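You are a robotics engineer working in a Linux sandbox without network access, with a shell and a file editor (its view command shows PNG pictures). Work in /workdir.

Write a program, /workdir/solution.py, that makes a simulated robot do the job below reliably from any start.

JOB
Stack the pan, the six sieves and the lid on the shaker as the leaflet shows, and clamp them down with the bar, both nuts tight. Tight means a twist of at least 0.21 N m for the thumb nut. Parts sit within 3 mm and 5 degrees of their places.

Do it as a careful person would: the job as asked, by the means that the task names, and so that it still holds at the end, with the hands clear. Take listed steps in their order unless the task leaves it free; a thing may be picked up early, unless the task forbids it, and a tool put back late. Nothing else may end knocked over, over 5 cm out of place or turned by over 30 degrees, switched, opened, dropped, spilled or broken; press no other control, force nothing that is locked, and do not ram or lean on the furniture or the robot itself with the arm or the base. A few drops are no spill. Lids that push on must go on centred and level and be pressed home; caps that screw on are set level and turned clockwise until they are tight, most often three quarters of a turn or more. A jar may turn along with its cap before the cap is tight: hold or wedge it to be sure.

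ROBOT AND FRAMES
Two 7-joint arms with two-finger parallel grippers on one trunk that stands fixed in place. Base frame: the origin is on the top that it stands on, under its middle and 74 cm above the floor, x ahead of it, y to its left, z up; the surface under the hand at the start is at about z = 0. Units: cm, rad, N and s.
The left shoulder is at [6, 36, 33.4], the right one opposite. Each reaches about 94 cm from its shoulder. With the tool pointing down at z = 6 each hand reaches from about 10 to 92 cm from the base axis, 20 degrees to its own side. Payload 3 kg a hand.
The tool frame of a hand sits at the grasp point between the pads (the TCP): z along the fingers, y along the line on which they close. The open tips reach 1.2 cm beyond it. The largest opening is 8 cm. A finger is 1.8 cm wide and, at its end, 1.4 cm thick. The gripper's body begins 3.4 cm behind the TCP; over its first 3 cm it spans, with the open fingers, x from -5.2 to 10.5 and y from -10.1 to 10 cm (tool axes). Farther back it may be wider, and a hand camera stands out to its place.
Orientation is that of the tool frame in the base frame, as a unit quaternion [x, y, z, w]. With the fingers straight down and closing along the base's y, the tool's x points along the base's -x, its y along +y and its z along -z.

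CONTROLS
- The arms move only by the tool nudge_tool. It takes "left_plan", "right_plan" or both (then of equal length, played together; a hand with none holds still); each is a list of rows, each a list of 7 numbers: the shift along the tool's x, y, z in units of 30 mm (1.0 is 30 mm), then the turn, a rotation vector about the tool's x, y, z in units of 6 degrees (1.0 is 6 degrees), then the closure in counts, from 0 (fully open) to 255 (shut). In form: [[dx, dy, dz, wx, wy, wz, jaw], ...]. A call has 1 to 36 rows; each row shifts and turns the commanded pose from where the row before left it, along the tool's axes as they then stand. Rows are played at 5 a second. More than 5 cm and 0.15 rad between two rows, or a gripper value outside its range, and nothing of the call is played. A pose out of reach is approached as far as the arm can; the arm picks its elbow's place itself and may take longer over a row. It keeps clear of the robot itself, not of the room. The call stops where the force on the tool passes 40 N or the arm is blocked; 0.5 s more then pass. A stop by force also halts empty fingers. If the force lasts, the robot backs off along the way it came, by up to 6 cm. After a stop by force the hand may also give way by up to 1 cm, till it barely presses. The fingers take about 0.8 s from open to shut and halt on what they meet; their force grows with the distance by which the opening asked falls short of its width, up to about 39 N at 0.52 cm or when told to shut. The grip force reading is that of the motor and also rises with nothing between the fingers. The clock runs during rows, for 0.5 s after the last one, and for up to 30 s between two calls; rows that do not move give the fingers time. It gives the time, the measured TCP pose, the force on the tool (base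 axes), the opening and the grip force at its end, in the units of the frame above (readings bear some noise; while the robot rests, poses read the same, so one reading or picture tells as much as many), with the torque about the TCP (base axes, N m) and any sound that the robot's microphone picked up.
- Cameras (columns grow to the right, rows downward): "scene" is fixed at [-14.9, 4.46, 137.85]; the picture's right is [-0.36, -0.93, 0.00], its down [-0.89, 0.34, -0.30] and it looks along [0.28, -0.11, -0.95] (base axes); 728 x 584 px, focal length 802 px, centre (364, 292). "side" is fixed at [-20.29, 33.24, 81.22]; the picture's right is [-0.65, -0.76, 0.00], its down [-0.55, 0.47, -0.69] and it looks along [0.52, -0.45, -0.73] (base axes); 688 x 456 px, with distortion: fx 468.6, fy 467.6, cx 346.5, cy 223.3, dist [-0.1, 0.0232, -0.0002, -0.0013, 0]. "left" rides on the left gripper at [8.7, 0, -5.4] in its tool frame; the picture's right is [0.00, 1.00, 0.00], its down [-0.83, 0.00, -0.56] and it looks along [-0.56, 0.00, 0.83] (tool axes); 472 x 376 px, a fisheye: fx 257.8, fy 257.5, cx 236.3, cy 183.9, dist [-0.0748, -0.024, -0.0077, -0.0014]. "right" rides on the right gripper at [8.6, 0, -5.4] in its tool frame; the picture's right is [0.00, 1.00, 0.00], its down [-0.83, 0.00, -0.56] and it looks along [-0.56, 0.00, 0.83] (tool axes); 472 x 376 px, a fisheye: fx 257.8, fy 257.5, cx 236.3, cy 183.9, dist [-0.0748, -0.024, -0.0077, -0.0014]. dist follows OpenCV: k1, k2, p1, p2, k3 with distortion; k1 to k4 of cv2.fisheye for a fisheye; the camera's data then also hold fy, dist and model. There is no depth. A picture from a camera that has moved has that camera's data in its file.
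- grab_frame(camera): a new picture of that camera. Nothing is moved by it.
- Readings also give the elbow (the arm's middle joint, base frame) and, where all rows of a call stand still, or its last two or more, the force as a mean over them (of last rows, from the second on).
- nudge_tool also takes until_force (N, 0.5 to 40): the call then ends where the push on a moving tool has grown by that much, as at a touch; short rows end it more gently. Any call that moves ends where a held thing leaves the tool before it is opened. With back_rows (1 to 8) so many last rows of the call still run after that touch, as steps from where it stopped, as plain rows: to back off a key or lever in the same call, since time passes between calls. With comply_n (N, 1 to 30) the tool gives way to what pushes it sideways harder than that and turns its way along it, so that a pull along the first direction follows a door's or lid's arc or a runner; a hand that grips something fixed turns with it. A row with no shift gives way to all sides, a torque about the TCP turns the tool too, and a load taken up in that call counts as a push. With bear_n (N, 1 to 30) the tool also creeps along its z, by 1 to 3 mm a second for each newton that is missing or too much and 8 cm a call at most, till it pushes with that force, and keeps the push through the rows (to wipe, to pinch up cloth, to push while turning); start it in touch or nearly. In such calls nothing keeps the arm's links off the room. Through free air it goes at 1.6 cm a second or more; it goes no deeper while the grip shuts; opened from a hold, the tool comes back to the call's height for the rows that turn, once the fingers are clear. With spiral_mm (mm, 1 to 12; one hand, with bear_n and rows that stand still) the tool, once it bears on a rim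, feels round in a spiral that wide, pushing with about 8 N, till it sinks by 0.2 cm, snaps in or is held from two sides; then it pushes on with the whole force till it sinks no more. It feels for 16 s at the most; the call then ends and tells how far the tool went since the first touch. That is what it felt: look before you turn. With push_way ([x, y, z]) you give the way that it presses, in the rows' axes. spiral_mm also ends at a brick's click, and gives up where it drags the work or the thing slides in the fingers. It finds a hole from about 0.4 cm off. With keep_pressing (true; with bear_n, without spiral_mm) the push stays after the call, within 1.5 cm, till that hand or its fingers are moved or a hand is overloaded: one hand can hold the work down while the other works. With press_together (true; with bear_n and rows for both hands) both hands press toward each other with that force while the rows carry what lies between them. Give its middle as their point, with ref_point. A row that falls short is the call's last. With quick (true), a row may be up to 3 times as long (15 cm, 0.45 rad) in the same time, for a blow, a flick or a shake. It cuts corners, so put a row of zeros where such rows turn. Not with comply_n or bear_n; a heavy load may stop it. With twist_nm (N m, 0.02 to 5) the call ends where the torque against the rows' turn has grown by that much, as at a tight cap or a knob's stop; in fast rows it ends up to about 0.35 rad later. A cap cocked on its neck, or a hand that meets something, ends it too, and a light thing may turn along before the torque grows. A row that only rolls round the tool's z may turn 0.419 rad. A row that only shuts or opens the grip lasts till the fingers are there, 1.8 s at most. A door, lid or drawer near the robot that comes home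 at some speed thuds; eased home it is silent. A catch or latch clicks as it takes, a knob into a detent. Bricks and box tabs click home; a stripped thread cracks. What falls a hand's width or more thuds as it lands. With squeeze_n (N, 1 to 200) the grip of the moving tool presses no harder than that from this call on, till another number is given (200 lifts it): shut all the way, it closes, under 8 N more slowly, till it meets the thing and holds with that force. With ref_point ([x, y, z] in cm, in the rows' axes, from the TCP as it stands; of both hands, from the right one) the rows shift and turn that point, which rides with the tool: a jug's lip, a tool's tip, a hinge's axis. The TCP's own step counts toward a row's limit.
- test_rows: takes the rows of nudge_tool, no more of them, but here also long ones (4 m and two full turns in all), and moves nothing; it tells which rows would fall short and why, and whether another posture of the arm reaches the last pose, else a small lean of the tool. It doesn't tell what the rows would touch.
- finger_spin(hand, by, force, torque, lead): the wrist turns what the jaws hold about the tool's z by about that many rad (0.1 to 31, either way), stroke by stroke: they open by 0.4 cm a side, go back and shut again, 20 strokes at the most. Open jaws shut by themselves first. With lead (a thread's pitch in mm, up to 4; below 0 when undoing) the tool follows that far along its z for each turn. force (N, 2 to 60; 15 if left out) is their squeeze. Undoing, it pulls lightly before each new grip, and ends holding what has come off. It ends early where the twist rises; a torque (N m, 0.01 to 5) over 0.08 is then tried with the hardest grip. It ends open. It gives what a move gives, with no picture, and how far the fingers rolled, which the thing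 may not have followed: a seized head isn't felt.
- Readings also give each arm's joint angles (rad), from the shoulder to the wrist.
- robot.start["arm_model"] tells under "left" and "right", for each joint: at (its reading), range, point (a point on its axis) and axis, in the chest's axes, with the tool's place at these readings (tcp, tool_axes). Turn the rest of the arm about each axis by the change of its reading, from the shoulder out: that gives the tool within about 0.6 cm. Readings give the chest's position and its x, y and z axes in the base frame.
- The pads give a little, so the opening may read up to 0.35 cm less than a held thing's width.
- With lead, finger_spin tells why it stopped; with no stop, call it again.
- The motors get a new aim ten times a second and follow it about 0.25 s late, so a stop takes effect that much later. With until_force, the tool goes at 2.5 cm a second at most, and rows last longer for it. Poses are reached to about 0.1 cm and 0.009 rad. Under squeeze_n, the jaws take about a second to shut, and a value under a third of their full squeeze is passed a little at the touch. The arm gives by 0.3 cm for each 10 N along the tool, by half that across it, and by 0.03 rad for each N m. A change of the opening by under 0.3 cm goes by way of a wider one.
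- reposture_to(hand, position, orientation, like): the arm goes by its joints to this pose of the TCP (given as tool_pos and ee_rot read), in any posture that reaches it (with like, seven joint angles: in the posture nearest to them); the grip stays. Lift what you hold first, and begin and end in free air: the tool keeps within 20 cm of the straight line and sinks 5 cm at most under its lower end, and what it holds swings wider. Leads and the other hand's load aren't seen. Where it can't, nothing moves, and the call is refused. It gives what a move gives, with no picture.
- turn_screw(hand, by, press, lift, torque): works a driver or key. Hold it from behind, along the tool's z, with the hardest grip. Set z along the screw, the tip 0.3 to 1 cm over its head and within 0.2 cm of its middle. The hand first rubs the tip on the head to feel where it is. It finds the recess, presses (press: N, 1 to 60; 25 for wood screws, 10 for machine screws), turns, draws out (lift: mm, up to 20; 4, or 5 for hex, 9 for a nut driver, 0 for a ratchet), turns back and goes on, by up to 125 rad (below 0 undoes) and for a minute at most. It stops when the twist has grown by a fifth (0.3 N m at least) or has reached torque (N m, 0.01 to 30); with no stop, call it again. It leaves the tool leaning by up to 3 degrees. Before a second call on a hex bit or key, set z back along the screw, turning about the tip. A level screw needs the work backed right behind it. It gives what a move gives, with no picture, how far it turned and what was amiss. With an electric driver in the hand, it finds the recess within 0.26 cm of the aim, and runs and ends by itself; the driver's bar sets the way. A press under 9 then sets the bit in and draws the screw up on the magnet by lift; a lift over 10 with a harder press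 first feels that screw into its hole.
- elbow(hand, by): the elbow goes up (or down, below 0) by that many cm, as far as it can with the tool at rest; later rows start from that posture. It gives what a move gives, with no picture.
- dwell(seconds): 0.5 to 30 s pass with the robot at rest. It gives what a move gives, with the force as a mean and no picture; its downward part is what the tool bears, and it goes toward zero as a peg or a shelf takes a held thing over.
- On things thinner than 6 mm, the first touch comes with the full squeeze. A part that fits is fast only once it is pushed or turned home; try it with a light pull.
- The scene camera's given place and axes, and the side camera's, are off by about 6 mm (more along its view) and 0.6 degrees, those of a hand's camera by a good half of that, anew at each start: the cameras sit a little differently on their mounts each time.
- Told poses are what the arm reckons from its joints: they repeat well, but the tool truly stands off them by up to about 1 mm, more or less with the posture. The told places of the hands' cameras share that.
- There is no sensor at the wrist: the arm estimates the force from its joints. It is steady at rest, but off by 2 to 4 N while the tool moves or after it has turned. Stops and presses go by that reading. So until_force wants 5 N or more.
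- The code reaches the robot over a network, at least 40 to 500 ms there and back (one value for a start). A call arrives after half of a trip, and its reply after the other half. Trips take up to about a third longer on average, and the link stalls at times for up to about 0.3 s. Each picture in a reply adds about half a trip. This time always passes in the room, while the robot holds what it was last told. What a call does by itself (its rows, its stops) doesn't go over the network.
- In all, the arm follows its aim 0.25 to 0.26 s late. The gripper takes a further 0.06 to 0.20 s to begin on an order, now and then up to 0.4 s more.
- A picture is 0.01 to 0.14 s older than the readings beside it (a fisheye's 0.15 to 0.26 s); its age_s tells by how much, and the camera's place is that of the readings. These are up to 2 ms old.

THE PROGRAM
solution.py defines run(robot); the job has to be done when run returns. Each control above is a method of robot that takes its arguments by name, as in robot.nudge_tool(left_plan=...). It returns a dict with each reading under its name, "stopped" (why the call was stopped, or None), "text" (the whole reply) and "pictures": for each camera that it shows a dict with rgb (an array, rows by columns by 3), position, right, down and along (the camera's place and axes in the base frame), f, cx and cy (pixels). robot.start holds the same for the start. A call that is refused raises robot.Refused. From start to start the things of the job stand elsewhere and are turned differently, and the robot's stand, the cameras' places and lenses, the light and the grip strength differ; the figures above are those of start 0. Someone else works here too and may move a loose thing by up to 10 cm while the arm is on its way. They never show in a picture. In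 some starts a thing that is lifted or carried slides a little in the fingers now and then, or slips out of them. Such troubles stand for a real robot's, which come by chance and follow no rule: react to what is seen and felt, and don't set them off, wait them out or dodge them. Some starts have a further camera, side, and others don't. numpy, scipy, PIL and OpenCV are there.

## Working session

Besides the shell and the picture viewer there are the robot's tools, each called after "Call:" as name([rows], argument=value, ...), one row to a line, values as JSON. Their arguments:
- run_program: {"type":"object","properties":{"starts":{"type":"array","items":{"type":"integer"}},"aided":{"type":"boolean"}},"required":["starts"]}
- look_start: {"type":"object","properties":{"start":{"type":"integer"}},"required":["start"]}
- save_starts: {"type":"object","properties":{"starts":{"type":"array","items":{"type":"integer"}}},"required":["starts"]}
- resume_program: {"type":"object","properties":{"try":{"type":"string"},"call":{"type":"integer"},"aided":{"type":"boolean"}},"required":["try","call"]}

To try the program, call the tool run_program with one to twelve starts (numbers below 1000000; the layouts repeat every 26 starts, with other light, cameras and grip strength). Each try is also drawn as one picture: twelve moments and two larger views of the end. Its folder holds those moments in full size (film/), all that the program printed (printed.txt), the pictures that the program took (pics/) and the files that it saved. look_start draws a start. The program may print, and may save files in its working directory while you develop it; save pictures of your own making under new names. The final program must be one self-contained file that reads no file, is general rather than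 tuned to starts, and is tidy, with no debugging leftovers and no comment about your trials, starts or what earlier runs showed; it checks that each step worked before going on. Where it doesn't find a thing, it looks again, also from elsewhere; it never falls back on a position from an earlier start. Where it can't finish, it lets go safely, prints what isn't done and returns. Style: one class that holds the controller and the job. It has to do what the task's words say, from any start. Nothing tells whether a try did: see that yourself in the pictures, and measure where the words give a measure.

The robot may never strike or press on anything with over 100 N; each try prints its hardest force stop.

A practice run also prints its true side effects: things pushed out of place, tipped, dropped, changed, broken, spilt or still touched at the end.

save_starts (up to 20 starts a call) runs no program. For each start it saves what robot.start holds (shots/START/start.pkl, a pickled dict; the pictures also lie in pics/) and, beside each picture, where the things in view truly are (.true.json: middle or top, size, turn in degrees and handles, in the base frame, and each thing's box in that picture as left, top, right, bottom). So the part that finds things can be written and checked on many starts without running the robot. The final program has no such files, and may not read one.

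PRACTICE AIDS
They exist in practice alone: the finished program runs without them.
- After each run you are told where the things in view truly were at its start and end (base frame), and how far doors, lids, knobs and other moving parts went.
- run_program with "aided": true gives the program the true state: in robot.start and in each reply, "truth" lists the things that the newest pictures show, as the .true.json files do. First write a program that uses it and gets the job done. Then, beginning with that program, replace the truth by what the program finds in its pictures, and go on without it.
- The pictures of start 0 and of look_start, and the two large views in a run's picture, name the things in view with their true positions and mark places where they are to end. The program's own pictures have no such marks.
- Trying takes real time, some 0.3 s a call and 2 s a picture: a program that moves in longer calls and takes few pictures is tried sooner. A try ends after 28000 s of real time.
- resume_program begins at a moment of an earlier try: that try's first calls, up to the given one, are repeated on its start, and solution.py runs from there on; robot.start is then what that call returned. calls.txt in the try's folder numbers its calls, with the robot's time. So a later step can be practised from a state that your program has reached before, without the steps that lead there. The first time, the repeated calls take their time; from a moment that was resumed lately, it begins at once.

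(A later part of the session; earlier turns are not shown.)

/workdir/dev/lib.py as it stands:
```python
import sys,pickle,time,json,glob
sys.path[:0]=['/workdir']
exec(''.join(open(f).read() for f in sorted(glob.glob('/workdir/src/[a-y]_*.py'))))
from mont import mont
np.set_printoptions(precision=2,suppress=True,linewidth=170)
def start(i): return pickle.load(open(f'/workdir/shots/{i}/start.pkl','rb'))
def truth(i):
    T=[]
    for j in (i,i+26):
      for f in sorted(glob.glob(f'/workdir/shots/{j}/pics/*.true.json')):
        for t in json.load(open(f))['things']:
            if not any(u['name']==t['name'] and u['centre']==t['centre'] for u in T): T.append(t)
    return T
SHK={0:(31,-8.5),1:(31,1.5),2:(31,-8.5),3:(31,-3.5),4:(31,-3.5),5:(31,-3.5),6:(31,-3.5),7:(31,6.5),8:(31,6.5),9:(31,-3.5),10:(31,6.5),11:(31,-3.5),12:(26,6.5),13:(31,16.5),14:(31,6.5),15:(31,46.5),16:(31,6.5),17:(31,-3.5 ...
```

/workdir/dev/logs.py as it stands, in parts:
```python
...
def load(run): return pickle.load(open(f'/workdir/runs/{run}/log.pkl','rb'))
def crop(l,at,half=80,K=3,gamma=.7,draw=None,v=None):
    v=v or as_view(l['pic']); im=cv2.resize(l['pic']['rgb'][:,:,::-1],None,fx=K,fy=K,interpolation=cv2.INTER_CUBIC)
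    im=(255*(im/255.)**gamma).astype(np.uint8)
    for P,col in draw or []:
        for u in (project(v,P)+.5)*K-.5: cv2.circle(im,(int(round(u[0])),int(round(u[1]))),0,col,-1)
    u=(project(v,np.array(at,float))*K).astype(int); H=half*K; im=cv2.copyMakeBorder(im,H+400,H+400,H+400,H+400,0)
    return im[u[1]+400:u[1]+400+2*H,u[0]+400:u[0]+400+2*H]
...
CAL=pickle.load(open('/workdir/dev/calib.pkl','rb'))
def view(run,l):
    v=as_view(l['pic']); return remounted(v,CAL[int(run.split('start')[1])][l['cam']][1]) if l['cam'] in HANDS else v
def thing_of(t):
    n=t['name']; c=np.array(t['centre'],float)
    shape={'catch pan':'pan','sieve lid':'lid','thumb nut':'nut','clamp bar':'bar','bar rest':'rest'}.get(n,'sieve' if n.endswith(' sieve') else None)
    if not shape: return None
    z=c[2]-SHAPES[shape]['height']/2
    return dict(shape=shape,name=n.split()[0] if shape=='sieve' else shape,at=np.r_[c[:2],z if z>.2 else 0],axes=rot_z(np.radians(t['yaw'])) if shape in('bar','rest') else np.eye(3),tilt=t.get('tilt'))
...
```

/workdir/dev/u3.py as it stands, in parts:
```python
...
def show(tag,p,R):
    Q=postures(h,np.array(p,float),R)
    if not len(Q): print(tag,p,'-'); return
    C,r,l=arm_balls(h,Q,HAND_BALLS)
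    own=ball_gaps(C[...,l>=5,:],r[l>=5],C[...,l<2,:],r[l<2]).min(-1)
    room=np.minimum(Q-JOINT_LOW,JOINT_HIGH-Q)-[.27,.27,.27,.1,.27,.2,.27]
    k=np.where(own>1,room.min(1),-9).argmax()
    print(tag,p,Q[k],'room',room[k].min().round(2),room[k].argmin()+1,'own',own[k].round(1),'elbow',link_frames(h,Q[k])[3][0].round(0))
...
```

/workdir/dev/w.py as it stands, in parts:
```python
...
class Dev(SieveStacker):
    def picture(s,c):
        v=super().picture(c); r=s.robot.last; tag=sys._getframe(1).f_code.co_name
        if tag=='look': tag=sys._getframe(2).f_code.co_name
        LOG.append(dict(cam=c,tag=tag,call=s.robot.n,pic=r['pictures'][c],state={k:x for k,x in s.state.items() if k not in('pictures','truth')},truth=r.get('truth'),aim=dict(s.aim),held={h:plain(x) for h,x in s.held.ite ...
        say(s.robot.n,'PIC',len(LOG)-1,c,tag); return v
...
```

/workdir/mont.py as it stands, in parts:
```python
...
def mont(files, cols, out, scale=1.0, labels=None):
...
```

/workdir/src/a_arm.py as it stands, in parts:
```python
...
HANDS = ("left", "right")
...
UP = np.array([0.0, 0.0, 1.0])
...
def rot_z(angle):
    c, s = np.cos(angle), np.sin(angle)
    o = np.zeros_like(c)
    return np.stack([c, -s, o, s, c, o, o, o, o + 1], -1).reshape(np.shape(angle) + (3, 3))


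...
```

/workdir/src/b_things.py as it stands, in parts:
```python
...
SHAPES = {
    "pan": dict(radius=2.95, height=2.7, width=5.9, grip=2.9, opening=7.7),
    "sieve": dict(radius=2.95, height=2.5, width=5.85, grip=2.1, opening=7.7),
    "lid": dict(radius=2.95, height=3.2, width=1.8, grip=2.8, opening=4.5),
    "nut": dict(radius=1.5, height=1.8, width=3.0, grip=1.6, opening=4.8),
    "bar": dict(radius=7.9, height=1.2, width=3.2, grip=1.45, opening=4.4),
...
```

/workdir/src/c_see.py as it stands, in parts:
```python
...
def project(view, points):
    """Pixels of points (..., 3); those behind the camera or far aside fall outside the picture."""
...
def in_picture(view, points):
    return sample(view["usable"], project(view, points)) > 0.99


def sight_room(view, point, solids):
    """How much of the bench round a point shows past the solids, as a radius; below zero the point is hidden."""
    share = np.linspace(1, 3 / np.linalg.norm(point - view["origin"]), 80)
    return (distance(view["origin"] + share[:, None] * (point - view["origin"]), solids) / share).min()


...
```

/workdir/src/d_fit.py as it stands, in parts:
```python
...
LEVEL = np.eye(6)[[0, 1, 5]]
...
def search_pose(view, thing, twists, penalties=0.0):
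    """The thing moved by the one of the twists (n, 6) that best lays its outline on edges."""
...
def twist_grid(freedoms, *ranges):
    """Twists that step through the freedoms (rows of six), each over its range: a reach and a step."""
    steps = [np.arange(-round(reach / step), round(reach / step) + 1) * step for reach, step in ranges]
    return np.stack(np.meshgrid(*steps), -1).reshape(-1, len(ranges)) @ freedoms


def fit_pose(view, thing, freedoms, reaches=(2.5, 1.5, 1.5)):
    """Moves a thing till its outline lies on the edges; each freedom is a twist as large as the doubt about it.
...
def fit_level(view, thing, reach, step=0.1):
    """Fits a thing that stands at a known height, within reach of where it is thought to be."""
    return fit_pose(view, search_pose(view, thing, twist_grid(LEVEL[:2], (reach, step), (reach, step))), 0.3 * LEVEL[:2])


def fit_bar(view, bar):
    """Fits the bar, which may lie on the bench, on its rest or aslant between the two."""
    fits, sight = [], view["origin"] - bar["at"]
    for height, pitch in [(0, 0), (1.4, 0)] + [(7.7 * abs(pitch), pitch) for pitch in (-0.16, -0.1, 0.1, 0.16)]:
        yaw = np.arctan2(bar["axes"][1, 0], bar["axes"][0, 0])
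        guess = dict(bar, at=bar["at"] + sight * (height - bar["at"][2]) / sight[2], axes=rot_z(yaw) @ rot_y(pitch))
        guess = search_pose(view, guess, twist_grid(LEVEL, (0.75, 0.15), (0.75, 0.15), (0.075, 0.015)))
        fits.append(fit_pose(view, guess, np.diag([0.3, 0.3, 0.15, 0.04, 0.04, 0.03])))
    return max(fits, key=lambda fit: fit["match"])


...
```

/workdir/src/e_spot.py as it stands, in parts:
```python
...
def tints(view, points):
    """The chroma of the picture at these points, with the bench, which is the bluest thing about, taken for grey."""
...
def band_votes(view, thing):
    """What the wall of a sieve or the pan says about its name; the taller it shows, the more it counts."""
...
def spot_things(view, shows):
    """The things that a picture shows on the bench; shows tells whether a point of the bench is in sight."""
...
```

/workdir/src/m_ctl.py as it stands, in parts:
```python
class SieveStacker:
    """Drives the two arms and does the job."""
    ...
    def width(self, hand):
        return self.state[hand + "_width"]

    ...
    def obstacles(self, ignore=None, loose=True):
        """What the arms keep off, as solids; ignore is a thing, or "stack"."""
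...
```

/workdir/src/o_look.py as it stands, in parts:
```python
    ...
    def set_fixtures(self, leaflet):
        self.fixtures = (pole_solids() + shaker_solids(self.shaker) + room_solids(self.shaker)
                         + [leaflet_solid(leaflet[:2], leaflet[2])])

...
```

```bash
cd /workdir/runs/021_start4; grep -E '^(16[6-9]|17[0-5]|18[2-9]|19[0-9]) ' moves.txt | cut -c1-250; cd /workdir/dev; cat > show.py <<'EOF'
from logs import *
run=sys.argv[1]; L=load(run); ks=list(map(int,sys.argv[2:]))
ims=[(255*(L[k]['pic']['rgb'][:,:,::-1]/255.)**.75).astype(np.uint8) for k in ks]
mont(ims,min(3,len(ks)),'/workdir/v/show.png',1.0 if len(ks)>2 else 1.6,[f"{k} {L[k]['cam']} {L[k]['tag']}" for k in ks])
EOF
python show.py 021_start4 55 14 26 42 5 6
```

```text
166 PIC 40 right take
167 nudge r [7.17, 13.42, 9.1] w 7.68 F [-2.6, 0.9, -2.5] t352 dt3.4  
168 PIC 41 right examine
169 nudge r [7.15, 13.34, 5.61] w 7.68 F [-1.6, 0.8, -2.9] t355 dt3.2  
170 nudge r [7.24, 13.41, 3.73] w 7.68 F [0.5, -1.0, 1.4] t357 dt2.2 stopped in row 6 (right hand): the force on the tool changed by as much as was asked; the  
171 nudge r [7.22, 13.31, 9.06] w 7.68 F [0.1, 0.7, 0.4] t358 dt1.6  
172 nudge r [6.91, 13.45, 17.99] w 7.68 F [0.2, -0.5, -0.8] t360 dt1.6  
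173 repos r [15.06, 5.4, 26.0] w 7.68 F [-1.2, 0.0, -0.3] t363 dt2.5 dq0.04  
174 repos r [7.16, 13.37, 30.12] w 7.68 F [0.2, 0.7, -0.2] t367 dt4.3 dq0.01  
175 PIC 42 right take
182 PIC 44 right examine
183 nudge r [2.05, 12.6, 5.64] w 7.68 F [1.3, -2.0, 2.3] t388 dt3.1  
184 nudge r [2.11, 12.62, 2.15] w 7.68 F [0.3, 2.0, 0.0] t390 dt2.4  
185 nudge r [2.11, 12.61, 2.12] w 5.82 F [0.5, 1.9, 0.2] t392 dt1.7  
186 nudge r [2.08, 12.57, 9.17] w 5.82 F [-0.5, 1.6, -1.2] t394 dt1.8  
187 nudge r [1.93, 12.6, 10.15] w 5.82 F [0.9, 1.3, -2.0] t395 dt1.3  
188 REFUSED reposture_to it found no way there; nothing moved {'hand': 'right', 'position': array([24.37, 12.41, 28.  ]), 'like': array([ 0.75, -0.03,  0.45,  2.24,  0.02,  0.93, -1.95]), 'orientation': array([ 1.,  0., -0.,  0.])}
189 repos r [13.35, 14.48, 18.89] w 5.82 F [-1.8, 2.0, -1.6] t399 dt4.0 dq0.02  
190 repos r [24.4, 12.41, 28.01] w 5.82 F [-3.3, 2.1, -1.0] t402 dt3.1 dq0.01  
191 repos r [38.89, 4.42, 39.04] w 5.82 F [-2.3, 3.0, -3.0] t406 dt3.7 dq0.02  
192 repos r [40.88, -23.42, 30.13] w 5.82 F [-0.2, 0.4, 0.4] t409 dt2.9 dq0.01  
193 PIC 45 right set_aside
194 nudge r [40.92, -23.43, 6.6] w 5.82 F [1.1, 0.2, -0.3] t414 dt5.1  
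195 nudge r [40.94, -23.43, 3.25] w 5.82 F [-0.5, 1.9, 0.2] t416 dt2.4  
196 nudge r [40.93, -23.41, 2.13] w 5.82 F [0.3, -1.7, 0.1] t420 dt3.4 stopped in row 12 (right hand): the force on the tool changed by as much as was asked; the 
197 nudge r [40.92, -23.41, 2.13] w 7.65 F [0.3, -1.8, -0.9] t421 dt1.5  
198 nudge r [40.8, -23.46, 30.13] w 7.65 F [-1.0, -0.9, -1.0] t424 dt2.6  
199 repos r [40.91, -23.49, 30.11] w 7.65 F [1.7, -2.0, -1.1] t426 dt2.5 dq0.01  
```

View /workdir/v/show.png

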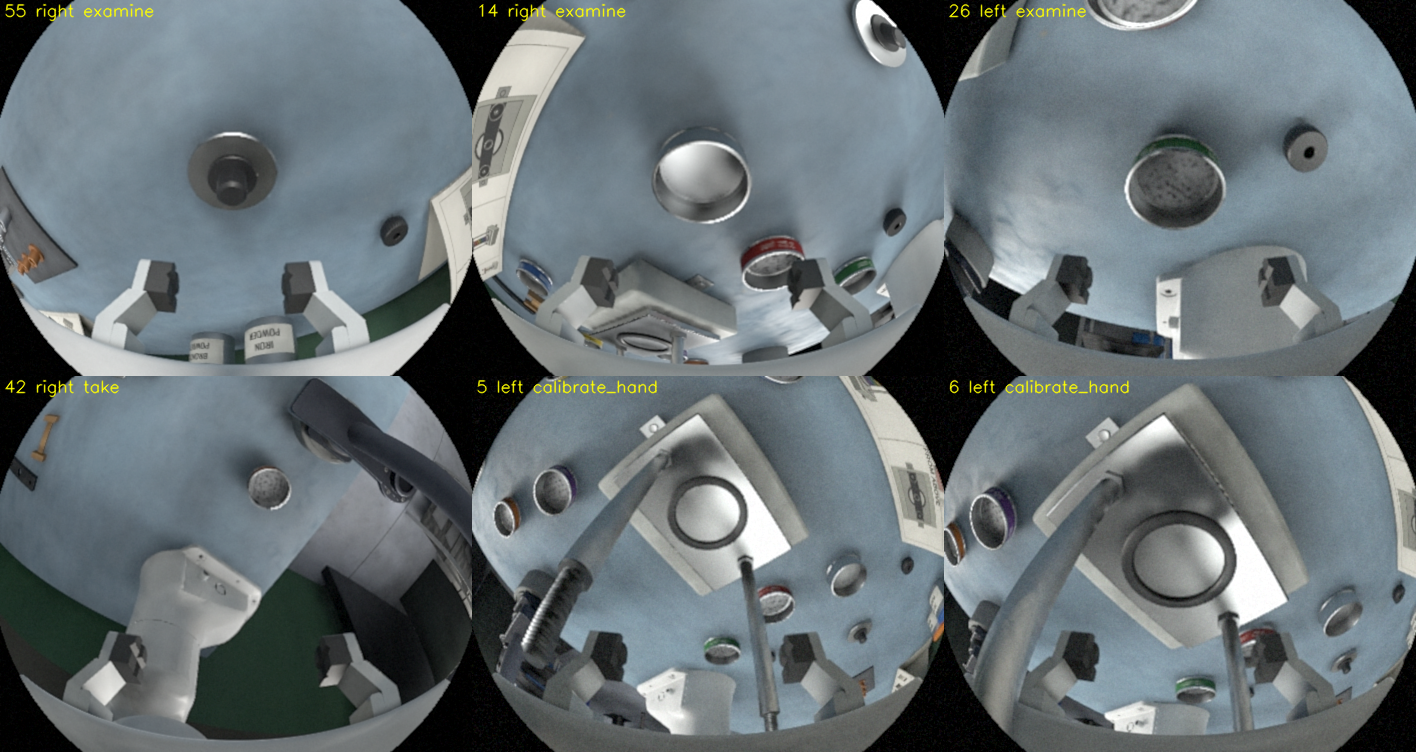

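```bash
cd /workdir/dev; cat > ev.py <<'EOF'
from logs import *
class FR: pass
def true_list(T):
    out=[]
    for t in T:
        u=thing_of(t)
        if u: out.append(u)
        elif 'tin' in t['name']: out.append(dict(shape='tin',name='tin',at=np.r_[t['centre'][:2],0]))
    return out
def rebuild(run,l,L):
    """a stacker in the state of log entry l, and its view"""
    i=int(run.split('start')[1])%26
    r=FR(); r.start=l['state']; r.grab_frame=lambda camera: dict(pictures={camera:l['pic']})
    J=SieveStacker(r); J.shaker=np.r_[SHK[i],0.]; J.held=dict(l['held']); J.placed=list(l.get('placed',[]))
    J.opening=l.get('opening') or {h:J.width(h) for h in HANDS}
    lf=[t for t in truth(i) if t['name']=='leaflet']
    J.set_fixtures(np.r_[np.array(lf[0]['centre'][:2])-[10.3,0],0] if lf else J.shaker+[20.6,0,0])
    c=l['cam']
    if 'mount' in l: J.mounts[c]=[m for m in L if m['cam']==c][-1]['mount']
    elif c in HANDS: J.mounts[c]=CAL[i][c][1]
    return J,J.picture(c)
EOF
cat > a3.py <<'EOF'
from ev import *
rows=[]
for run in sys.argv[2:]:
    L=load(run)
    for k,l in enumerate(L):
        if l['cam'] not in HANDS or not l['truth'] or l['tag'].split()[0] in('seat','inspect_seat','above','touch','placed','carry'): continue
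        J,v=rebuild(run,l,L)
        if 'placed' not in l and any(t['name']=='catch pan' and t['centre'][2]>5 for t in l['truth']): J.placed=['lid']
        screens=v['arms']+J.obstacles(loose=False); T=true_list(l['truth'])
        blur=lambda at: np.linalg.norm(at-v['origin'])**2/(100*v['origin'][2])
        shows=lambda at: at[0]>-3 and blur(at)<1.3 and sight_room(v,at,screens)>0
        F=spot_things(v,shows); used=set()
        for f in F:
            d=[np.linalg.norm((u['at']-f['at'])[:2]) for u in T] or [99]; j=int(np.argmin(d)); tn=T[j]['name'] if d[j]<2.5 else None
            if tn: used.add(j)
            row=dict(run=run,k=k,shape=f['shape'],score=f['score'],true=tn,blur=blur(f['at']),at=f['at'],room=sight_room(v,f['at']+1.5*UP,screens))
            if f['shape'] in('lid','sieve'):
                m={}
                for s,h in(('lid',1.0),('sieve',2.45)):
                    p=f['at']+UP*(1.2 if f['shape']=='lid' else 2.45); p=v['origin']+(p-v['origin'])*(h-v['origin'][2])/(p-v['origin'])[2]
                    g=fit_level(v,dict(f,shape=s,at=p*[1,1,0]),0.45,.15); m[s]=g['match']
                    if s=='sieve': row['votes']=band_votes(v,g)
                row['m']=m
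            if f['shape']=='bar': row['m']=fit_bar(v,f)['match']; row['ends']=[sight_room(v,f['at']+UP+s*7*f['axes'][:,0],screens) for s in(1,-1)]
            if f['shape']=='nut': row['m']=fit_level(v,f,.45,.15)['match']
            rows.append(row)
        for j,u in enumerate(T):
            if j not in used and u['at'][2]<2.5 and u['shape'] in SHAPES and u['shape'] not in('tin','rest'):
                radius=min(SHAPES[u['shape']]['radius'],5); rim=u['at']+(radius+1)*rot_z(np.arange(6.0))[:,:,0]
                if blur(u['at'])<.55 and in_picture(v,rim).all() and sight_room(v,u['at']+1.5*UP,screens)>radius+.5: rows.append(dict(run=run,k=k,shape=None,true=u['name'],blur=blur(u['at']),at=u['at']))
pickle.dump(rows,open(sys.argv[1],'wb'))
EOF
(python a3.py r1.pkl 021_start4 018_start5 018_start15 &  python a3.py r2.pkl 018_start0 018_start22; wait) 2>&1 | tail
cat > a4.py <<'EOF'
import pickle,numpy as np,sys
np.set_printoptions(precision=2,suppress=True,linewidth=170)
R=sum([pickle.load(open(f,'rb')) for f in sys.argv[1:]],[])
print('MISSED',[(r['run'][4:],r['k'],r['true'],round(r['blur'],2)) for r in R if r['shape'] is None])
for s in('lid','sieve'):
  for t in('lid','disc','other'):
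    X=[r for r in R if r['shape']==s and t==('lid' if r['true']=='lid' else 'disc' if r['true'] in('pan','purple','blue','green','yellow','orange','red') else 'other')]
    if not X: continue
    A=np.array([(r['m']['lid'],r['m']['sieve'],r['m']['lid']-r['m']['sieve'],r['score'],r['blur']) for r in X]); print(s,t,len(X)); print(np.percentile(A,[0,5,50,95,100],axis=0).T)
    if t=='other' or (s=='lid')!=(t=='lid'): print([(r['run'][4:],r['k'],r['true'],r['at'][:2],round(r['room'],1)) for r in X])
for s in('bar','nut'):
  for t in(1,0):
    X=[r for r in R if r['shape']==s and (r['true']==s)==t]; print(s,t,len(X))
    if t: print(np.percentile([(r['m'],r['score'],r['blur']) for r in X],[0,5,25,50,95,100],axis=0).T)
    else:
        for r in X: print('  ',r['run'],r['k'],r['true'],r['at'][:2],np.array([r['m'],r['score'],r['blur'],r['room']]),np.array(r.get('ends',[])))
print([(r['run'][4:],r['k'],r['true'],r['votes'],round(r['blur'],2)) for r in R if r['shape']=='sieve' and r['votes'] and r['true'] not in r['votes']])
EOF
python a4.py r1.pkl r2.pkl
```

```text
MISSED [('start15', 18, 'blue', np.float64(0.44)), ('start15', 46, 'nut', np.float64(0.44)), ('start0', 88, 'nut', np.float64(0.19)), ('start0', 90, 'nut', np.float64(0.19))]
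lid lid 68
[[ 0.56  0.58  0.7   0.84  0.9 ]
 [ 0.18  0.22  0.42  0.64  0.71]
 [-0.08  0.12  0.3   0.46  0.57]
 [ 0.61  0.64  0.77  0.94  0.96]
 [ 0.2   0.23  0.64  1.05  1.3 ]]
lid disc 4
[[ 0.3   0.3   0.38  0.47  0.47]
 [ 0.23  0.28  0.52  0.64  0.66]
 [-0.37 -0.32 -0.05  0.05  0.07]
 [ 0.61  0.61  0.61  0.64  0.64]
 [ 0.18  0.19  0.36  0.79  0.84]]
[('start5', 7, 'pan', array([ 25., -28.]), np.float64(4.7)), ('start0', 24, 'purple', array([ 18.25, -13.  ]), np.float64(5.8)), ('start0', 59, 'red', array([ 27.25, -26.25]), np.float64(7.4)), ('start22', 11, 'pan', array([31.5 , 12.75]), np.float64(9.2))]
lid other 1
[[0.4  0.4  0.4  0.4  0.4 ]
 [0.32 0.32 0.32 0.32 0.32]
 [0.09 0.09 0.09 0.09 0.09]
 [0.6  0.6  0.6  0.6  0.6 ]
 [1.02 1.02 1.02 1.02 1.02]]
[('start0', 10, 'nut', array([ 57.25, -33.25]), np.float64(1.7))]
sieve lid 1
[[0.66 0.66 0.66 0.66 0.66]
 [0.18 0.18 0.18 0.18 0.18]
 [0.47 0.47 0.47 0.47 0.47]
 [0.81 0.81 0.81 0.81 0.81]
 [0.19 0.19 0.19 0.19 0.19]]
[('start4', 55, 'lid', array([ 39. , -39.5]), np.float64(7.1))]
sieve disc 411
[[ 0.21  0.29  0.46  0.59  0.68]
 [ 0.23  0.36  0.62  0.76  0.83]
 [-0.49 -0.37 -0.17  0.18  0.31]
 [ 0.62  0.68  0.79  0.86  0.92]
 [ 0.14  0.2   0.57  1.02  1.28]]
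sieve other 12
[[0.28 0.32 0.49 0.66 0.76]
 [0.22 0.23 0.33 0.44 0.44]
 [0.06 0.09 0.16 0.28 0.38]
 [0.66 0.66 0.72 0.8  0.81]
 [0.38 0.4  0.9  1.19 1.22]]
[('start5', 5, None, array([42.  , 26.25]), np.float64(5.3)), ('start5', 9, None, array([42.5 , -9.75]), np.float64(1.5)), ('start5', 11, None, array([41.5 , 26.25]), np.float64(9.6)), ('start5', 15, None, array([41.5, 24.5]), np.float64(6.6)), ('start15', 5, None, array([36.75, 77.5 ]), np.float64(4.4)), ('start15', 10, None, array([37. , 77.5]), np.float64(5.0)), ('start15', 18, None, array([13.5 , 71.25]), np.float64(12.7)), ('start15', 22, None, array([20.25, 57.  ]), np.float64(3.9)), ('start15', 30, None, array([20.25, 56.75]), np.float64(3.8)), ('start0', 9, None, array([ 43.75, -21.75]), np.float64(2.3)), ('start22', 8, None, array([19.25, 58.75]), np.float64(11.3)), ('start22', 10, None, array([19.  , 58.75]), np.float64(5.9))]
bar 1 97
[[0.47 0.6  0.68 0.78 0.89 0.93]
 [0.5  0.55 0.62 0.67 0.76 0.8 ]
 [0.17 0.23 0.39 0.6  1.16 1.3 ]]
bar 0 19
   021_start4 5 None [ 21.75 -37.75] [0.33 0.56 1.   0.14] [-0.14  0.11]
   021_start4 6 None [ 37.   -41.25] [0.36 0.5  1.28 1.86] [1.89 3.21]
   021_start4 14 None [50.    7.75] [0.32 0.5  1.06 1.18] [0.89 0.89]
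   021_start4 26 None [  0.25 -29.  ] [0.4  0.55 0.65 0.09] [0.53 0.16]
   021_start4 42 None [ 0.   28.75] [0.31 0.5  0.54 1.41] [6.09 0.75]
   018_start5 6 None [50.5   5.25] [0.32 0.59 0.4  0.61] [0.32 0.32]
   018_start5 8 None [ 37.75 -38.  ] [0.35 0.62 0.98 1.54] [1.59 1.38]
   018_start5 9 None [ 34.   -23.25] [0.25 0.54 0.61 0.61] [0.18 0.5 ]
   018_start5 37 None [51.   16.75] [0.3  0.56 1.04 0.21] [ 0.42 -0.09]
   018_start5 38 None [51.  14.5] [0.26 0.58 1.07 0.21] [ 0.09 -0.09]
   018_start5 39 None [50.25  3.5 ] [0.43 0.6  0.67 0.81] [0.52 0.52]
   018_start5 58 None [  0.25 -28.5 ] [0.32 0.53 0.85 1.45] [1.02 5.97]
   018_start5 69 None [46.75  9.75] [0.85 0.63 1.23 3.53] [3.76 3.76]
   018_start15 19 None [22. 36.] [0.31 0.55 0.46 1.59] [1.44 1.57]
   018_start15 148 None [ 2.25 55.25] [0.46 0.61 1.08 2.3 ] [ 2.31 -2.6 ]
   018_start0 46 None [40. -8.] [0.3  0.51 0.28 1.01] [0.25 2.23]
   018_start0 87 None [ 37.75 -32.75] [0.35 0.58 1.13 0.06] [2.11 0.5 ]
   018_start0 89 None [ 38.   -33.25] [0.35 0.56 1.14 0.25] [2.4  0.46]
   018_start22 6 None [ 38.5 -13.5] [0.36 0.53 1.32 0.53] [1.8 1. ]
nut 1 209
[[0.18 0.55 0.65 0.75 0.89 0.92]
 [0.67 0.71 0.77 0.81 0.92 0.94]
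 [0.19 0.22 0.43 0.59 1.05 1.31]]
nut 0 8
   018_start5 9 None [ 24. -30.] [0.34 0.67 0.81 3.37] []
   018_start5 23 None [31.25  6.25] [0.24 0.68 0.43 0.7 ] []
   018_start5 37 lid [ 42.5  -38.75] [ 0.47  0.67  0.42 17.73] []
   018_start5 86 None [41.    6.75] [0.14 0.72 0.22 1.4 ] []
   018_start15 37 lid [15.25 16.25] [0.58 0.73 1.17 0.  ] []
   018_start15 83 None [30.75 37.  ] [0.62 0.73 0.88 0.7 ] []
   018_start15 84 None [31.5  37.25] [0.41 0.68 0.79 0.7 ] []
   018_start0 5 lid [ 45.5  -23.75] [0.62 0.7  0.38 5.28] []
[('start4', 2, 'yellow', {'pan': np.float64(4.852681607594046)}, np.float64(0.84)), ('start4', 3, 'orange', {'pan': np.float64(4.778904523178899)}, np.float64(0.92)), ('start4', 7, 'yellow', {'pan': np.float64(4.801405433415215)}, np.float64(0.6)), ('start4', 9, 'yellow', {'pan': np.float64(4.936189075991464)}, np.float64(0.75)), ('start4', 55, 'lid', {'pan': 8}, np.float64(0.19)), ('start5', 4, 'yellow', {'pan': np.float64(4.859475104742958)}, np.float64(0.8)), ('start5', 5, 'red', {'pan': np.float64(4.8268210588636595)}, np.float64(0.64)), ('start5', 5, None, {'pan': np.float64(4.7945214470557085)}, np.float64(0.9)), ('start5', 5, 'orange', {'pan': np.float64(4.885606592584097)}, np.float64(0.8)), ('start5', 6, 'orange', {'pan': np.float64(4.908000246357288)}, np.float64(0.71)), ('start5', 6, 'yellow', {'pan': np.float64(4.6013768312616765)}, np.float64(0.64)), ('start5', 6, 'red', {'pan': np.float64(4.882142397001215)}, np.float64(0.68)), ('start5', 10, 'yellow', {'pan': np.float64(4.846545202100566)}, np.float64(0.82)), ('start5', 10, 'orange', {'pan': np.float64(3.9907731177731085)}, np.float64(0.49)), ('start5', 11, 'orange', {'pan': np.float64(4.904390337849194)}, np.float64(0.78)), ('start5', 11, None, {'pan': np.float64(4.708510090178765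)}, np.float64(0.98)), ('start5', 11, 'red', {'pan': np.float64(4.657435814491868)}, np.float64(0.58)), ('start5', 12, 'orange', {'pan': np.float64(4.916614151464403)}, np.float64(0.71)), ('start5', 12, 'yellow', {'pan': np.float64(4.603413895694176)}, np.float64(0.63)), ('start5', 12, 'red', {'pan': np.float64(4.893329332684223)}, np.float64(0.69)), ('start5', 13, 'red', {'pan': np.float64(4.684335007796211)}, np.float64(0.58)), ('start5', 13, 'orange', {'pan': np.float64(4.153684577094281)}, np.float64(0.5)), ('start5', 14, 'red', {'pan': np.float64(7.264326908825401)}, np.float64(0.5)), ('start5', 15, None, {'pan': np.float64(7.74451366419334)}, np.float64(0.87)), ('start15', 4, 'yellow', {'pan': np.float64(4.833560992038302)}, np.float64(0.7)), ('start15', 5, 'orange', {'pan': np.float64(4.8086196761263595)}, np.float64(0.61)), ('start15', 5, None, {'pan': np.float64(4.739098107409456)}, np.float64(0.99)), ('start15', 6, 'yellow', {'pan': np.float64(4.769087546093434)}, np.float64(0.68)), ('start15', 6, 'orange', {'pan': np.float64(4.751154650034945)}, np.float64(0.59)), ('start15', 8, 'red', {'orange': np.float64(4.037555085687476)}, np.float64(0.35)), ('start15', 8, 'yellow', {'pan': np.float64(4.784956142965717)}, np.float64(0.66)), ('start15', 9, 'red', {'orange': np.float64(6.707002806922893)}, np.float64(0.29)), ('start15', 10, None, {'pan': np.float64(4.409986551581095)}, np.float64(1.22)), ('start15', 10, 'green', {'pan': np.float64(4.027706764686566)}, np.float64(0.52)), ('start15', 11, 'orange', {'pan': np.float64(3.9420071540201254)}, np.float64(0.88)), ('start15', 12, 'red', {'pan': 8}, np.float64(0.35)), ('start15', 18, None, {'pan': 8}, np.float64(0.38)), ('start15', 22, 'red', {'pan': np.float64(4.149285683531092)}, np.float64(0.64)), ('start15', 22, None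, {'pan': np.float64(3.502804196408667)}, np.float64(1.16)), ('start15', 30, 'red', {'pan': np.float64(4.137310703447975)}, np.float64(0.62)), ('start15', 30, None, {'pan': np.float64(3.5534935903775704)}, np.float64(1.14)), ('start15', 58, 'red', {'orange': np.float64(3.8685905314917015)}, np.float64(0.54)), ('start0', 4, 'orange', {'pan': np.float64(4.830992034418422)}, np.float64(0.63)), ('start0', 5, 'orange', {'pan': np.float64(4.897412920040142)}, np.float64(0.81)), ('start0', 6, 'orange', {'pan': np.float64(4.781020450894729)}, np.float64(0.62)), ('start0', 7, 'red', {'pan': np.float64(4.883317158852179)}, np.float64(0.67)), ('start0', 9, None, {'pan': 8}, np.float64(0.58)), ('start0', 10, 'orange', {'pan': np.float64(4.916973606442959)}, np.float64(0.63)), ('start0', 12, 'orange', {'pan': np.float64(4.854197882912381)}, np.float64(0.61)), ('start0', 23, 'orange', {'pan': np.float64(5.043410347364316)}, np.float64(0.71)), ('start0', 37, 'yellow', {'pan': np.float64(3.757918250514846)}, np.float64(0.78)), ('start22', 4, 'orange', {'pan': np.float64(4.83241504247105)}, np.float64(0.7)), ('start22', 5, 'yellow', {'pan': np.float64(4.8223193175328225)}, np.float64(0.73)), ('start22', 5, 'red', {'pan': np.float64(4.125764549133119)}, np.float64(0.56)), ('start22', 6, 'yellow', {'pan': np.float64(3.6357274276859974)}, np.float64(0.5)), ('start22', 6, 'orange', {'pan': np.float64(4.103527901108204)}, np.float64(0.5)), ('start22', 6, 'blue', {'pan': np.float64(4.2289086112317475)}, np.float64(0.58)), ('start22', 8, None, {'pan': np.float64(6.389233054306648)}, np.float64(0.57)), ('start22', 9, 'yellow', {'pan': np.float64(4.839437956341617)}, np.float64(0.74)), ('start22', 10, 'orange', {'pan': np.float64(4.82694815728614)}, np.float64(0.7)), ('start22', 10, None, {'pan':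 np.float64(4.753241818255016)}, np.float64(0.9)), ('start22', 11, 'yellow', {'pan': np.float64(4.817117884632608)}, np.float64(0.72)), ('start22', 11, 'orange', {'pan': np.float64(4.804781644922568)}, np.float64(0.67))]
```

```bash
cd /workdir/dev; cat > a5.py <<'EOF'
from ev import *
R=sum([pickle.load(open(f,'rb')) for f in ('r1.pkl','r2.pkl')],[]); Ls={}
X=[r for r in R if r['shape']=='sieve' and r['true'] is None][:8]+[r for r in R if r['shape']=='sieve' and r['true'] and r['votes'] and r['true'] not in r['votes'] and r['blur']<.56][:16]
ims=[];lab=[]
for r in X:
    L=Ls.get(r['run']) or load(r['run']); Ls={r['run']:L}; l=L[r['k']]; J,v=rebuild(r['run'],l,L)
    f=dict(shape='sieve',at=r['at'],axes=np.eye(3)); g=fit_level(v,f,.45,.15)
    ims.append(crop(l,r['at']+UP,30,4,.7,[(pts(v,g),(0,255,0))],v)); lab.append(f"{r['run'][9:]} {r['k']} {r['true']} {list(r['votes'])} {g['match']:.2f}")
mont(ims,6,'/workdir/v/a5.png',1,lab)
EOF
python a5.py
```

```text
(no output)
```

View /workdir/v/a5.png

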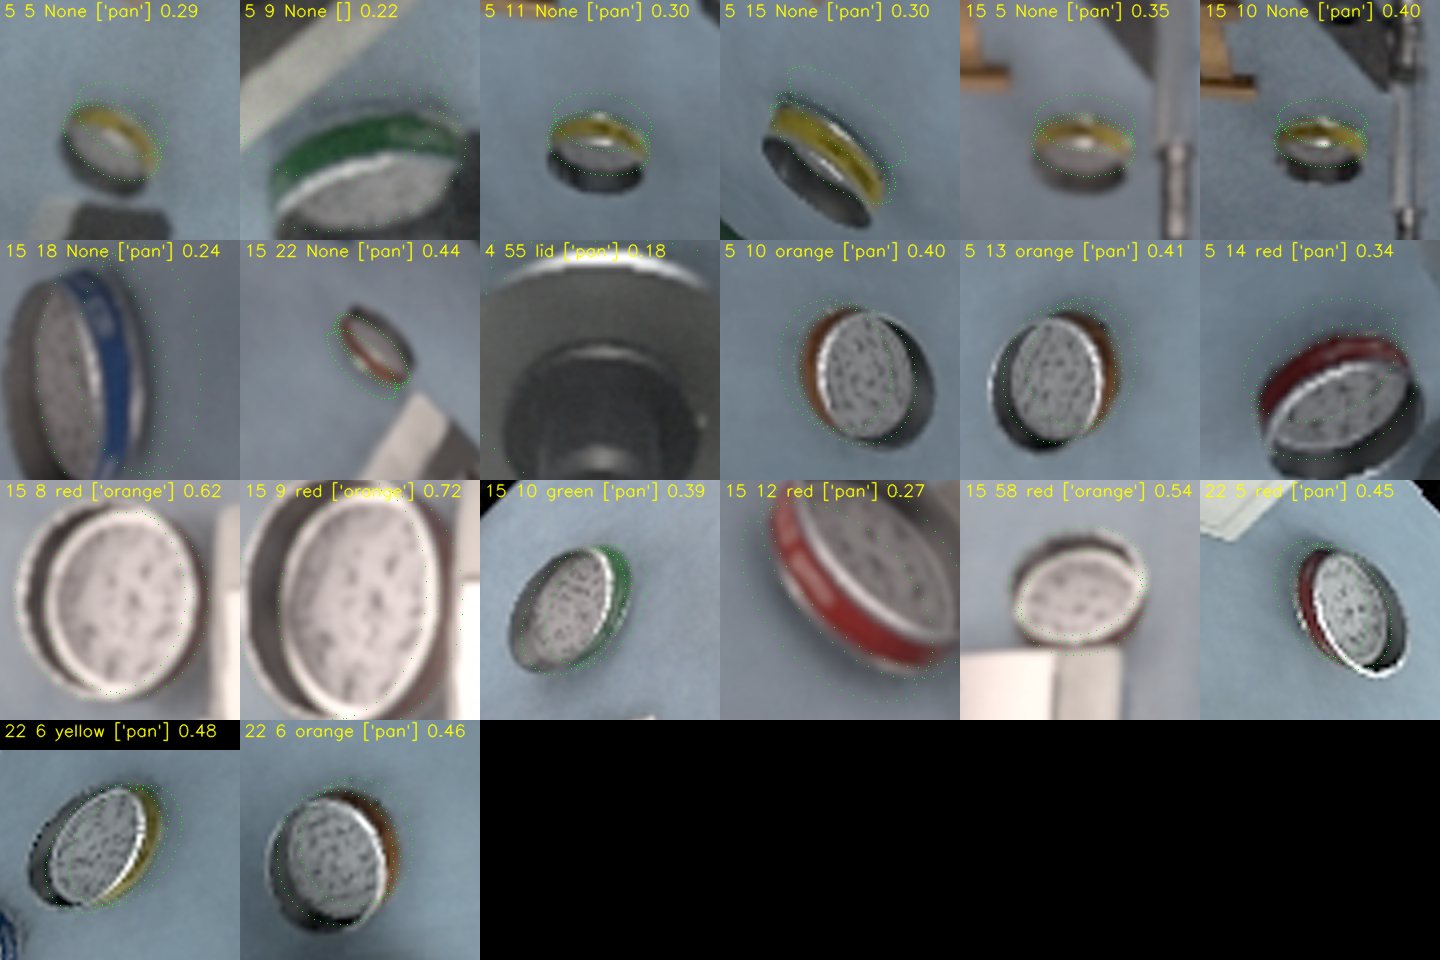

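```bash
cd /workdir; python - <<'EOF'
import re
p='src/d_fit.py'; s=open(p).read()
s=s.replace('''def fit_bar(view, bar):''','''def fit_round(view, shape, centre):
    """Fits a round thing on the bench to a circle that was seen, which may be its edge at any height."""
    sight = centre - view["origin"]
    drift = sight / sight[2]
    freedoms = np.c_[rot_z(np.arctan2(drift[1], drift[0])).T[:2], np.zeros((2, 3))]
    guess = dict(shape=shape, at=(centre + drift * (1.5 - centre[2])) * [1, 1, 0], axes=np.eye(3))
    twists = twist_grid(freedoms, (0.3 + 1.2 * np.hypot(*drift[:2]), 0.12), (0.36, 0.12))
    return fit_pose(view, search_pose(view, guess, twists), 0.3 * LEVEL[:2])


def fit_bar(view, bar):''')
open(p,'w').write(s)
EOF
cd dev; cat > a6.py <<'EOF'
from ev import *
R=pickle.load(open(sys.argv[1],'rb')); Ls={}; last=None
for r in R:
    if r['shape'] not in('sieve','lid','nut'): continue
    L=Ls.get(r['run']) or load(r['run']); Ls={r['run']:L}; l=L[r['k']]
    if last!=(r['run'],r['k']): J,v=rebuild(r['run'],l,L); last=(r['run'],r['k']); T=true_list(l['truth'])
    c=r['at']+UP*(2.45 if r['shape']=='sieve' else 1.2)
    F={s:fit_round(v,s,c) for s in(('lid','sieve','pan','nut'))}
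    r['m']={s:f['match'] for s,f in F.items()}
    b=min(((np.linalg.norm((u['at']-F[u['shape']]['at'])[:2]),j) for j,u in enumerate(T) if u['shape'] in F and u['at'][2]<1),default=(9,0))
    r['true']=T[b[1]]['name'] if b[0]<2.5 else None; r['err']=b[0]
    g=F['sieve']; eye=v['origin']-g['at']
    wall=g['at']+2.92*rot_z(np.arctan2(eye[1],eye[0])+np.linspace(-.8,.8,15))[:,:,0]; wall=wall+np.multiply.outer([[0.75],[1.15],[1.45],[1.75],[2.13]],UP)
    r['tall']=np.linalg.norm(project(v,wall[0,7])-project(v,wall[-1,7])); r['tint']=np.median(tints(v,wall[1:-1]),(0,1)); r['ok']=np.hypot(*eye[:2])>6 and in_picture(v,wall).all()
pickle.dump(R,open('s'+sys.argv[1],'wb'))
EOF
(python a6.py r1.pkl & python a6.py r2.pkl; wait); cat > a7.py <<'EOF'
import pickle,numpy as np,sys
np.set_printoptions(precision=2,suppress=True,linewidth=170)
R=[r for r in sum([pickle.load(open(f,'rb')) for f in ('sr1.pkl','sr2.pkl')],[]) if 'err' in r]
S=('purple','blue','green','yellow','orange','red')
for t,names in(('lid',['lid']),('sieve',S),('pan',['pan']),('nut',['nut']),('none',[None])):
  for lo,hi in((0,.3),(.3,.6),(.6,2)):
    X=[r for r in R if r['true'] in names and lo<r['blur']<=hi]
    if not X: continue
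    A=np.array([(r['m']['lid'],r['m']['sieve'],r['m']['pan'],r['m']['nut'],r['m']['lid']-max(r['m']['sieve'],r['m']['pan']),r['err']) for r in X]); print(t,lo,len(X),' | '.join(str(c) for c in np.percentile(A,[0,5,50,100],axis=0).T))
for n in S+('pan',):
  for lo,hi in((3,5),(5,8),(8,99)):
    X=[r for r in R if r['true']==n and r['ok'] and lo<r['tall']<=hi and max(r['m']['sieve'],r['m']['pan'])>.52]
    A=np.array([(np.degrees(np.arctan2(r['tint'][1],r['tint'][0])),np.hypot(*r['tint'])) for r in X]); print(n,lo,len(X),' | '.join(str(c) for c in np.percentile(A,[0,10,50,90,100],axis=0).T))
EOF
python a7.py
```

```text
lid 0 6 [0.61 0.62 0.68 0.75] | [0.16 0.17 0.21 0.27] | [0.22 0.22 0.24 0.31] | [0.26 0.28 0.38 0.41] | [0.34 0.35 0.44 0.54] | [0.01 0.02 0.08 0.11]
lid 0.3 29 [0.47 0.63 0.73 0.85] | [0.18 0.25 0.4  0.55] | [0.28 0.29 0.4  0.55] | [0.34 0.39 0.58 0.75] | [0.12 0.17 0.31 0.49] | [0.03 0.04 0.11 0.33]
lid 0.6 38 [0.56 0.57 0.66 0.9 ] | [0.3  0.33 0.46 0.71] | [0.27 0.32 0.44 0.71] | [0.28 0.33 0.54 0.67] | [-0.08  0.07  0.23  0.35] | [0.02 0.07 0.24 0.55]
sieve 0 36 [0.2  0.26 0.31 0.54] | [0.58 0.59 0.67 0.83] | [0.41 0.42 0.51 0.78] | [0.16 0.19 0.25 0.38] | [-0.51 -0.47 -0.35 -0.12] | [0.01 0.04 0.1  0.26]
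sieve 0.3 164 [0.27 0.35 0.47 0.61] | [0.4  0.52 0.64 0.81] | [0.37 0.45 0.59 0.86] | [0.14 0.21 0.32 0.52] | [-0.39 -0.33 -0.19  0.02] | [0.01 0.04 0.14 0.44]
sieve 0.6 182 [0.33 0.38 0.5  0.68] | [0.39 0.52 0.65 0.82] | [0.39 0.46 0.57 0.82] | [0.16 0.26 0.4  0.68] | [-0.38 -0.28 -0.16  0.1 ] | [0.03 0.06 0.17 1.53]
pan 0 4 [0.2  0.2  0.25 0.29] | [0.46 0.47 0.49 0.64] | [0.42 0.46 0.69 0.72] | [0.08 0.09 0.12 0.14] | [-0.51 -0.5  -0.44 -0.17] | [0.06 0.06 0.08 0.27]
pan 0.3 17 [0.26 0.28 0.37 0.51] | [0.48 0.48 0.56 0.72] | [0.49 0.51 0.59 0.72] | [0.02 0.04 0.13 0.35] | [-0.45 -0.41 -0.23 -0.06] | [0.06 0.08 0.23 0.39]
pan 0.6 24 [0.3  0.32 0.48 0.58] | [0.21 0.43 0.57 0.74] | [0.24 0.48 0.6  0.71] | [0.2  0.23 0.34 0.46] | [-0.37 -0.33 -0.11  0.06] | [0.05 0.13 0.38 0.82]
nut 0 15 [0.2  0.21 0.24 0.3 ] | [0.08 0.08 0.1  0.16] | [0.08 0.08 0.1  0.17] | [0.61 0.64 0.75 0.89] | [0.07 0.07 0.14 0.18] | [0.04 0.04 0.13 0.23]
nut 0.3 92 [0.18 0.21 0.32 0.4 ] | [0.04 0.07 0.12 0.24] | [0.04 0.08 0.12 0.23] | [0.66 0.7  0.8  0.91] | [0.02 0.07 0.2  0.3 ] | [0.01 0.04 0.11 0.29]
nut 0.6 103 [0.2  0.23 0.33 0.47] | [0.07 0.1  0.17 0.35] | [0.07 0.12 0.17 0.35] | [0.41 0.5  0.66 0.93] | [0.   0.04 0.14 0.27] | [0.03 0.06 0.2  0.9 ]
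none 0 1 [0.18 0.18 0.18 0.18] | [0.17 0.17 0.17 0.17] | [0.15 0.15 0.15 0.15] | [0.22 0.22 0.22 0.22] | [0.01 0.01 0.01 0.01] | [3.84 3.84 3.84 3.84]
none 0.3 1 [0.11 0.11 0.11 0.11] | [0.12 0.12 0.12 0.12] | [0.12 0.12 0.12 0.12] | [0.25 0.25 0.25 0.25] | [-0.01 -0.01 -0.01 -0.01] | [9.04 9.04 9.04 9.04]
none 0.6 2 [0.25 0.25 0.27 0.29] | [0.1  0.1  0.11 0.12] | [0.11 0.11 0.12 0.13] | [0.57 0.58 0.59 0.61] | [0.14 0.14 0.15 0.16] | [11.93 11.94 12.07 12.21]
purple 3 24 [ 2.55 31.74 46.22 57.99 64.12] | [0.15 0.18 0.26 0.37 0.37]
purple 5 5 [43.52 48.07 55.9  59.48 61.21] | [0.26 0.3  0.41 0.55 0.61]
purple 8 8 [41.82 48.07 55.17 59.77 61.98] | [0.28 0.31 0.42 0.54 0.59]
blue 3 22 [106.04 109.38 113.25 125.99 129.5 ] | [0.16 0.19 0.22 0.38 0.4 ]
blue 5 5 [114.85 116.17 118.92 128.46 132.79] | [0.24 0.27 0.32 0.38 0.42]
blue 8 5 [115.15 116.82 121.21 124.62 125.32] | [0.27 0.27 0.33 0.48 0.52]
green 3 24 [-142.44 -140.16 -129.74 -116.59 -111.96] | [0.18 0.22 0.31 0.43 0.48]
green 5 7 [-136.83 -135.21 -132.54 -118.07 -106.31] | [0.18 0.24 0.41 0.51 0.53]
green 8 6 [-139.75 -139.06 -132.34 -125.17 -123.31] | [0.41 0.45 0.56 0.64 0.66]
yellow 3 32 [-75.75 -74.72 -70.49 -67.66 -57.72] | [0.28 0.53 0.69 0.87 0.97]
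yellow 5 9 [-77.05 -76.5  -76.02 -73.91 -73.81] | [0.91 0.91 1.04 1.08 1.1 ]
yellow 8 2 [-74.48 -74.44 -74.29 -74.14 -74.1 ] | [1.06 1.08 1.13 1.18 1.19]
orange 3 39 [-42.6  -41.42 -32.82 -27.11 -26.02] | [0.26 0.4  0.59 0.81 0.87]
orange 5 11 [-46.57 -44.19 -40.93 -37.74 -29.23] | [0.53 0.66 0.79 0.89 0.98]
orange 8 9 [-45.73 -45.49 -42.46 -40.   -34.59] | [0.65 0.77 0.9  1.02 1.08]
red 3 31 [-28.27  -9.86  -7.17  -3.14   2.13] | [0.23 0.33 0.53 0.69 0.73]
red 5 5 [-23.97 -17.36  -4.94  -3.07  -2.17] | [0.29 0.32 0.56 0.84 0.87]
red 8 8 [-8.77 -8.76 -6.37 -3.37 -2.54] | [0.69 0.71 0.86 1.04 1.24]
pan 3 20 [-33.15 -17.79 131.83 148.65 156.28] | [0.   0.02 0.03 0.04 0.06]
pan 5 1 [126.98 126.98 126.98 126.98 126.98] | [0.02 0.02 0.02 0.02 0.02]
pan 8 2 [128.77 130.1  135.45 140.8  142.13] | [0.02 0.02 0.03 0.03 0.04]
```

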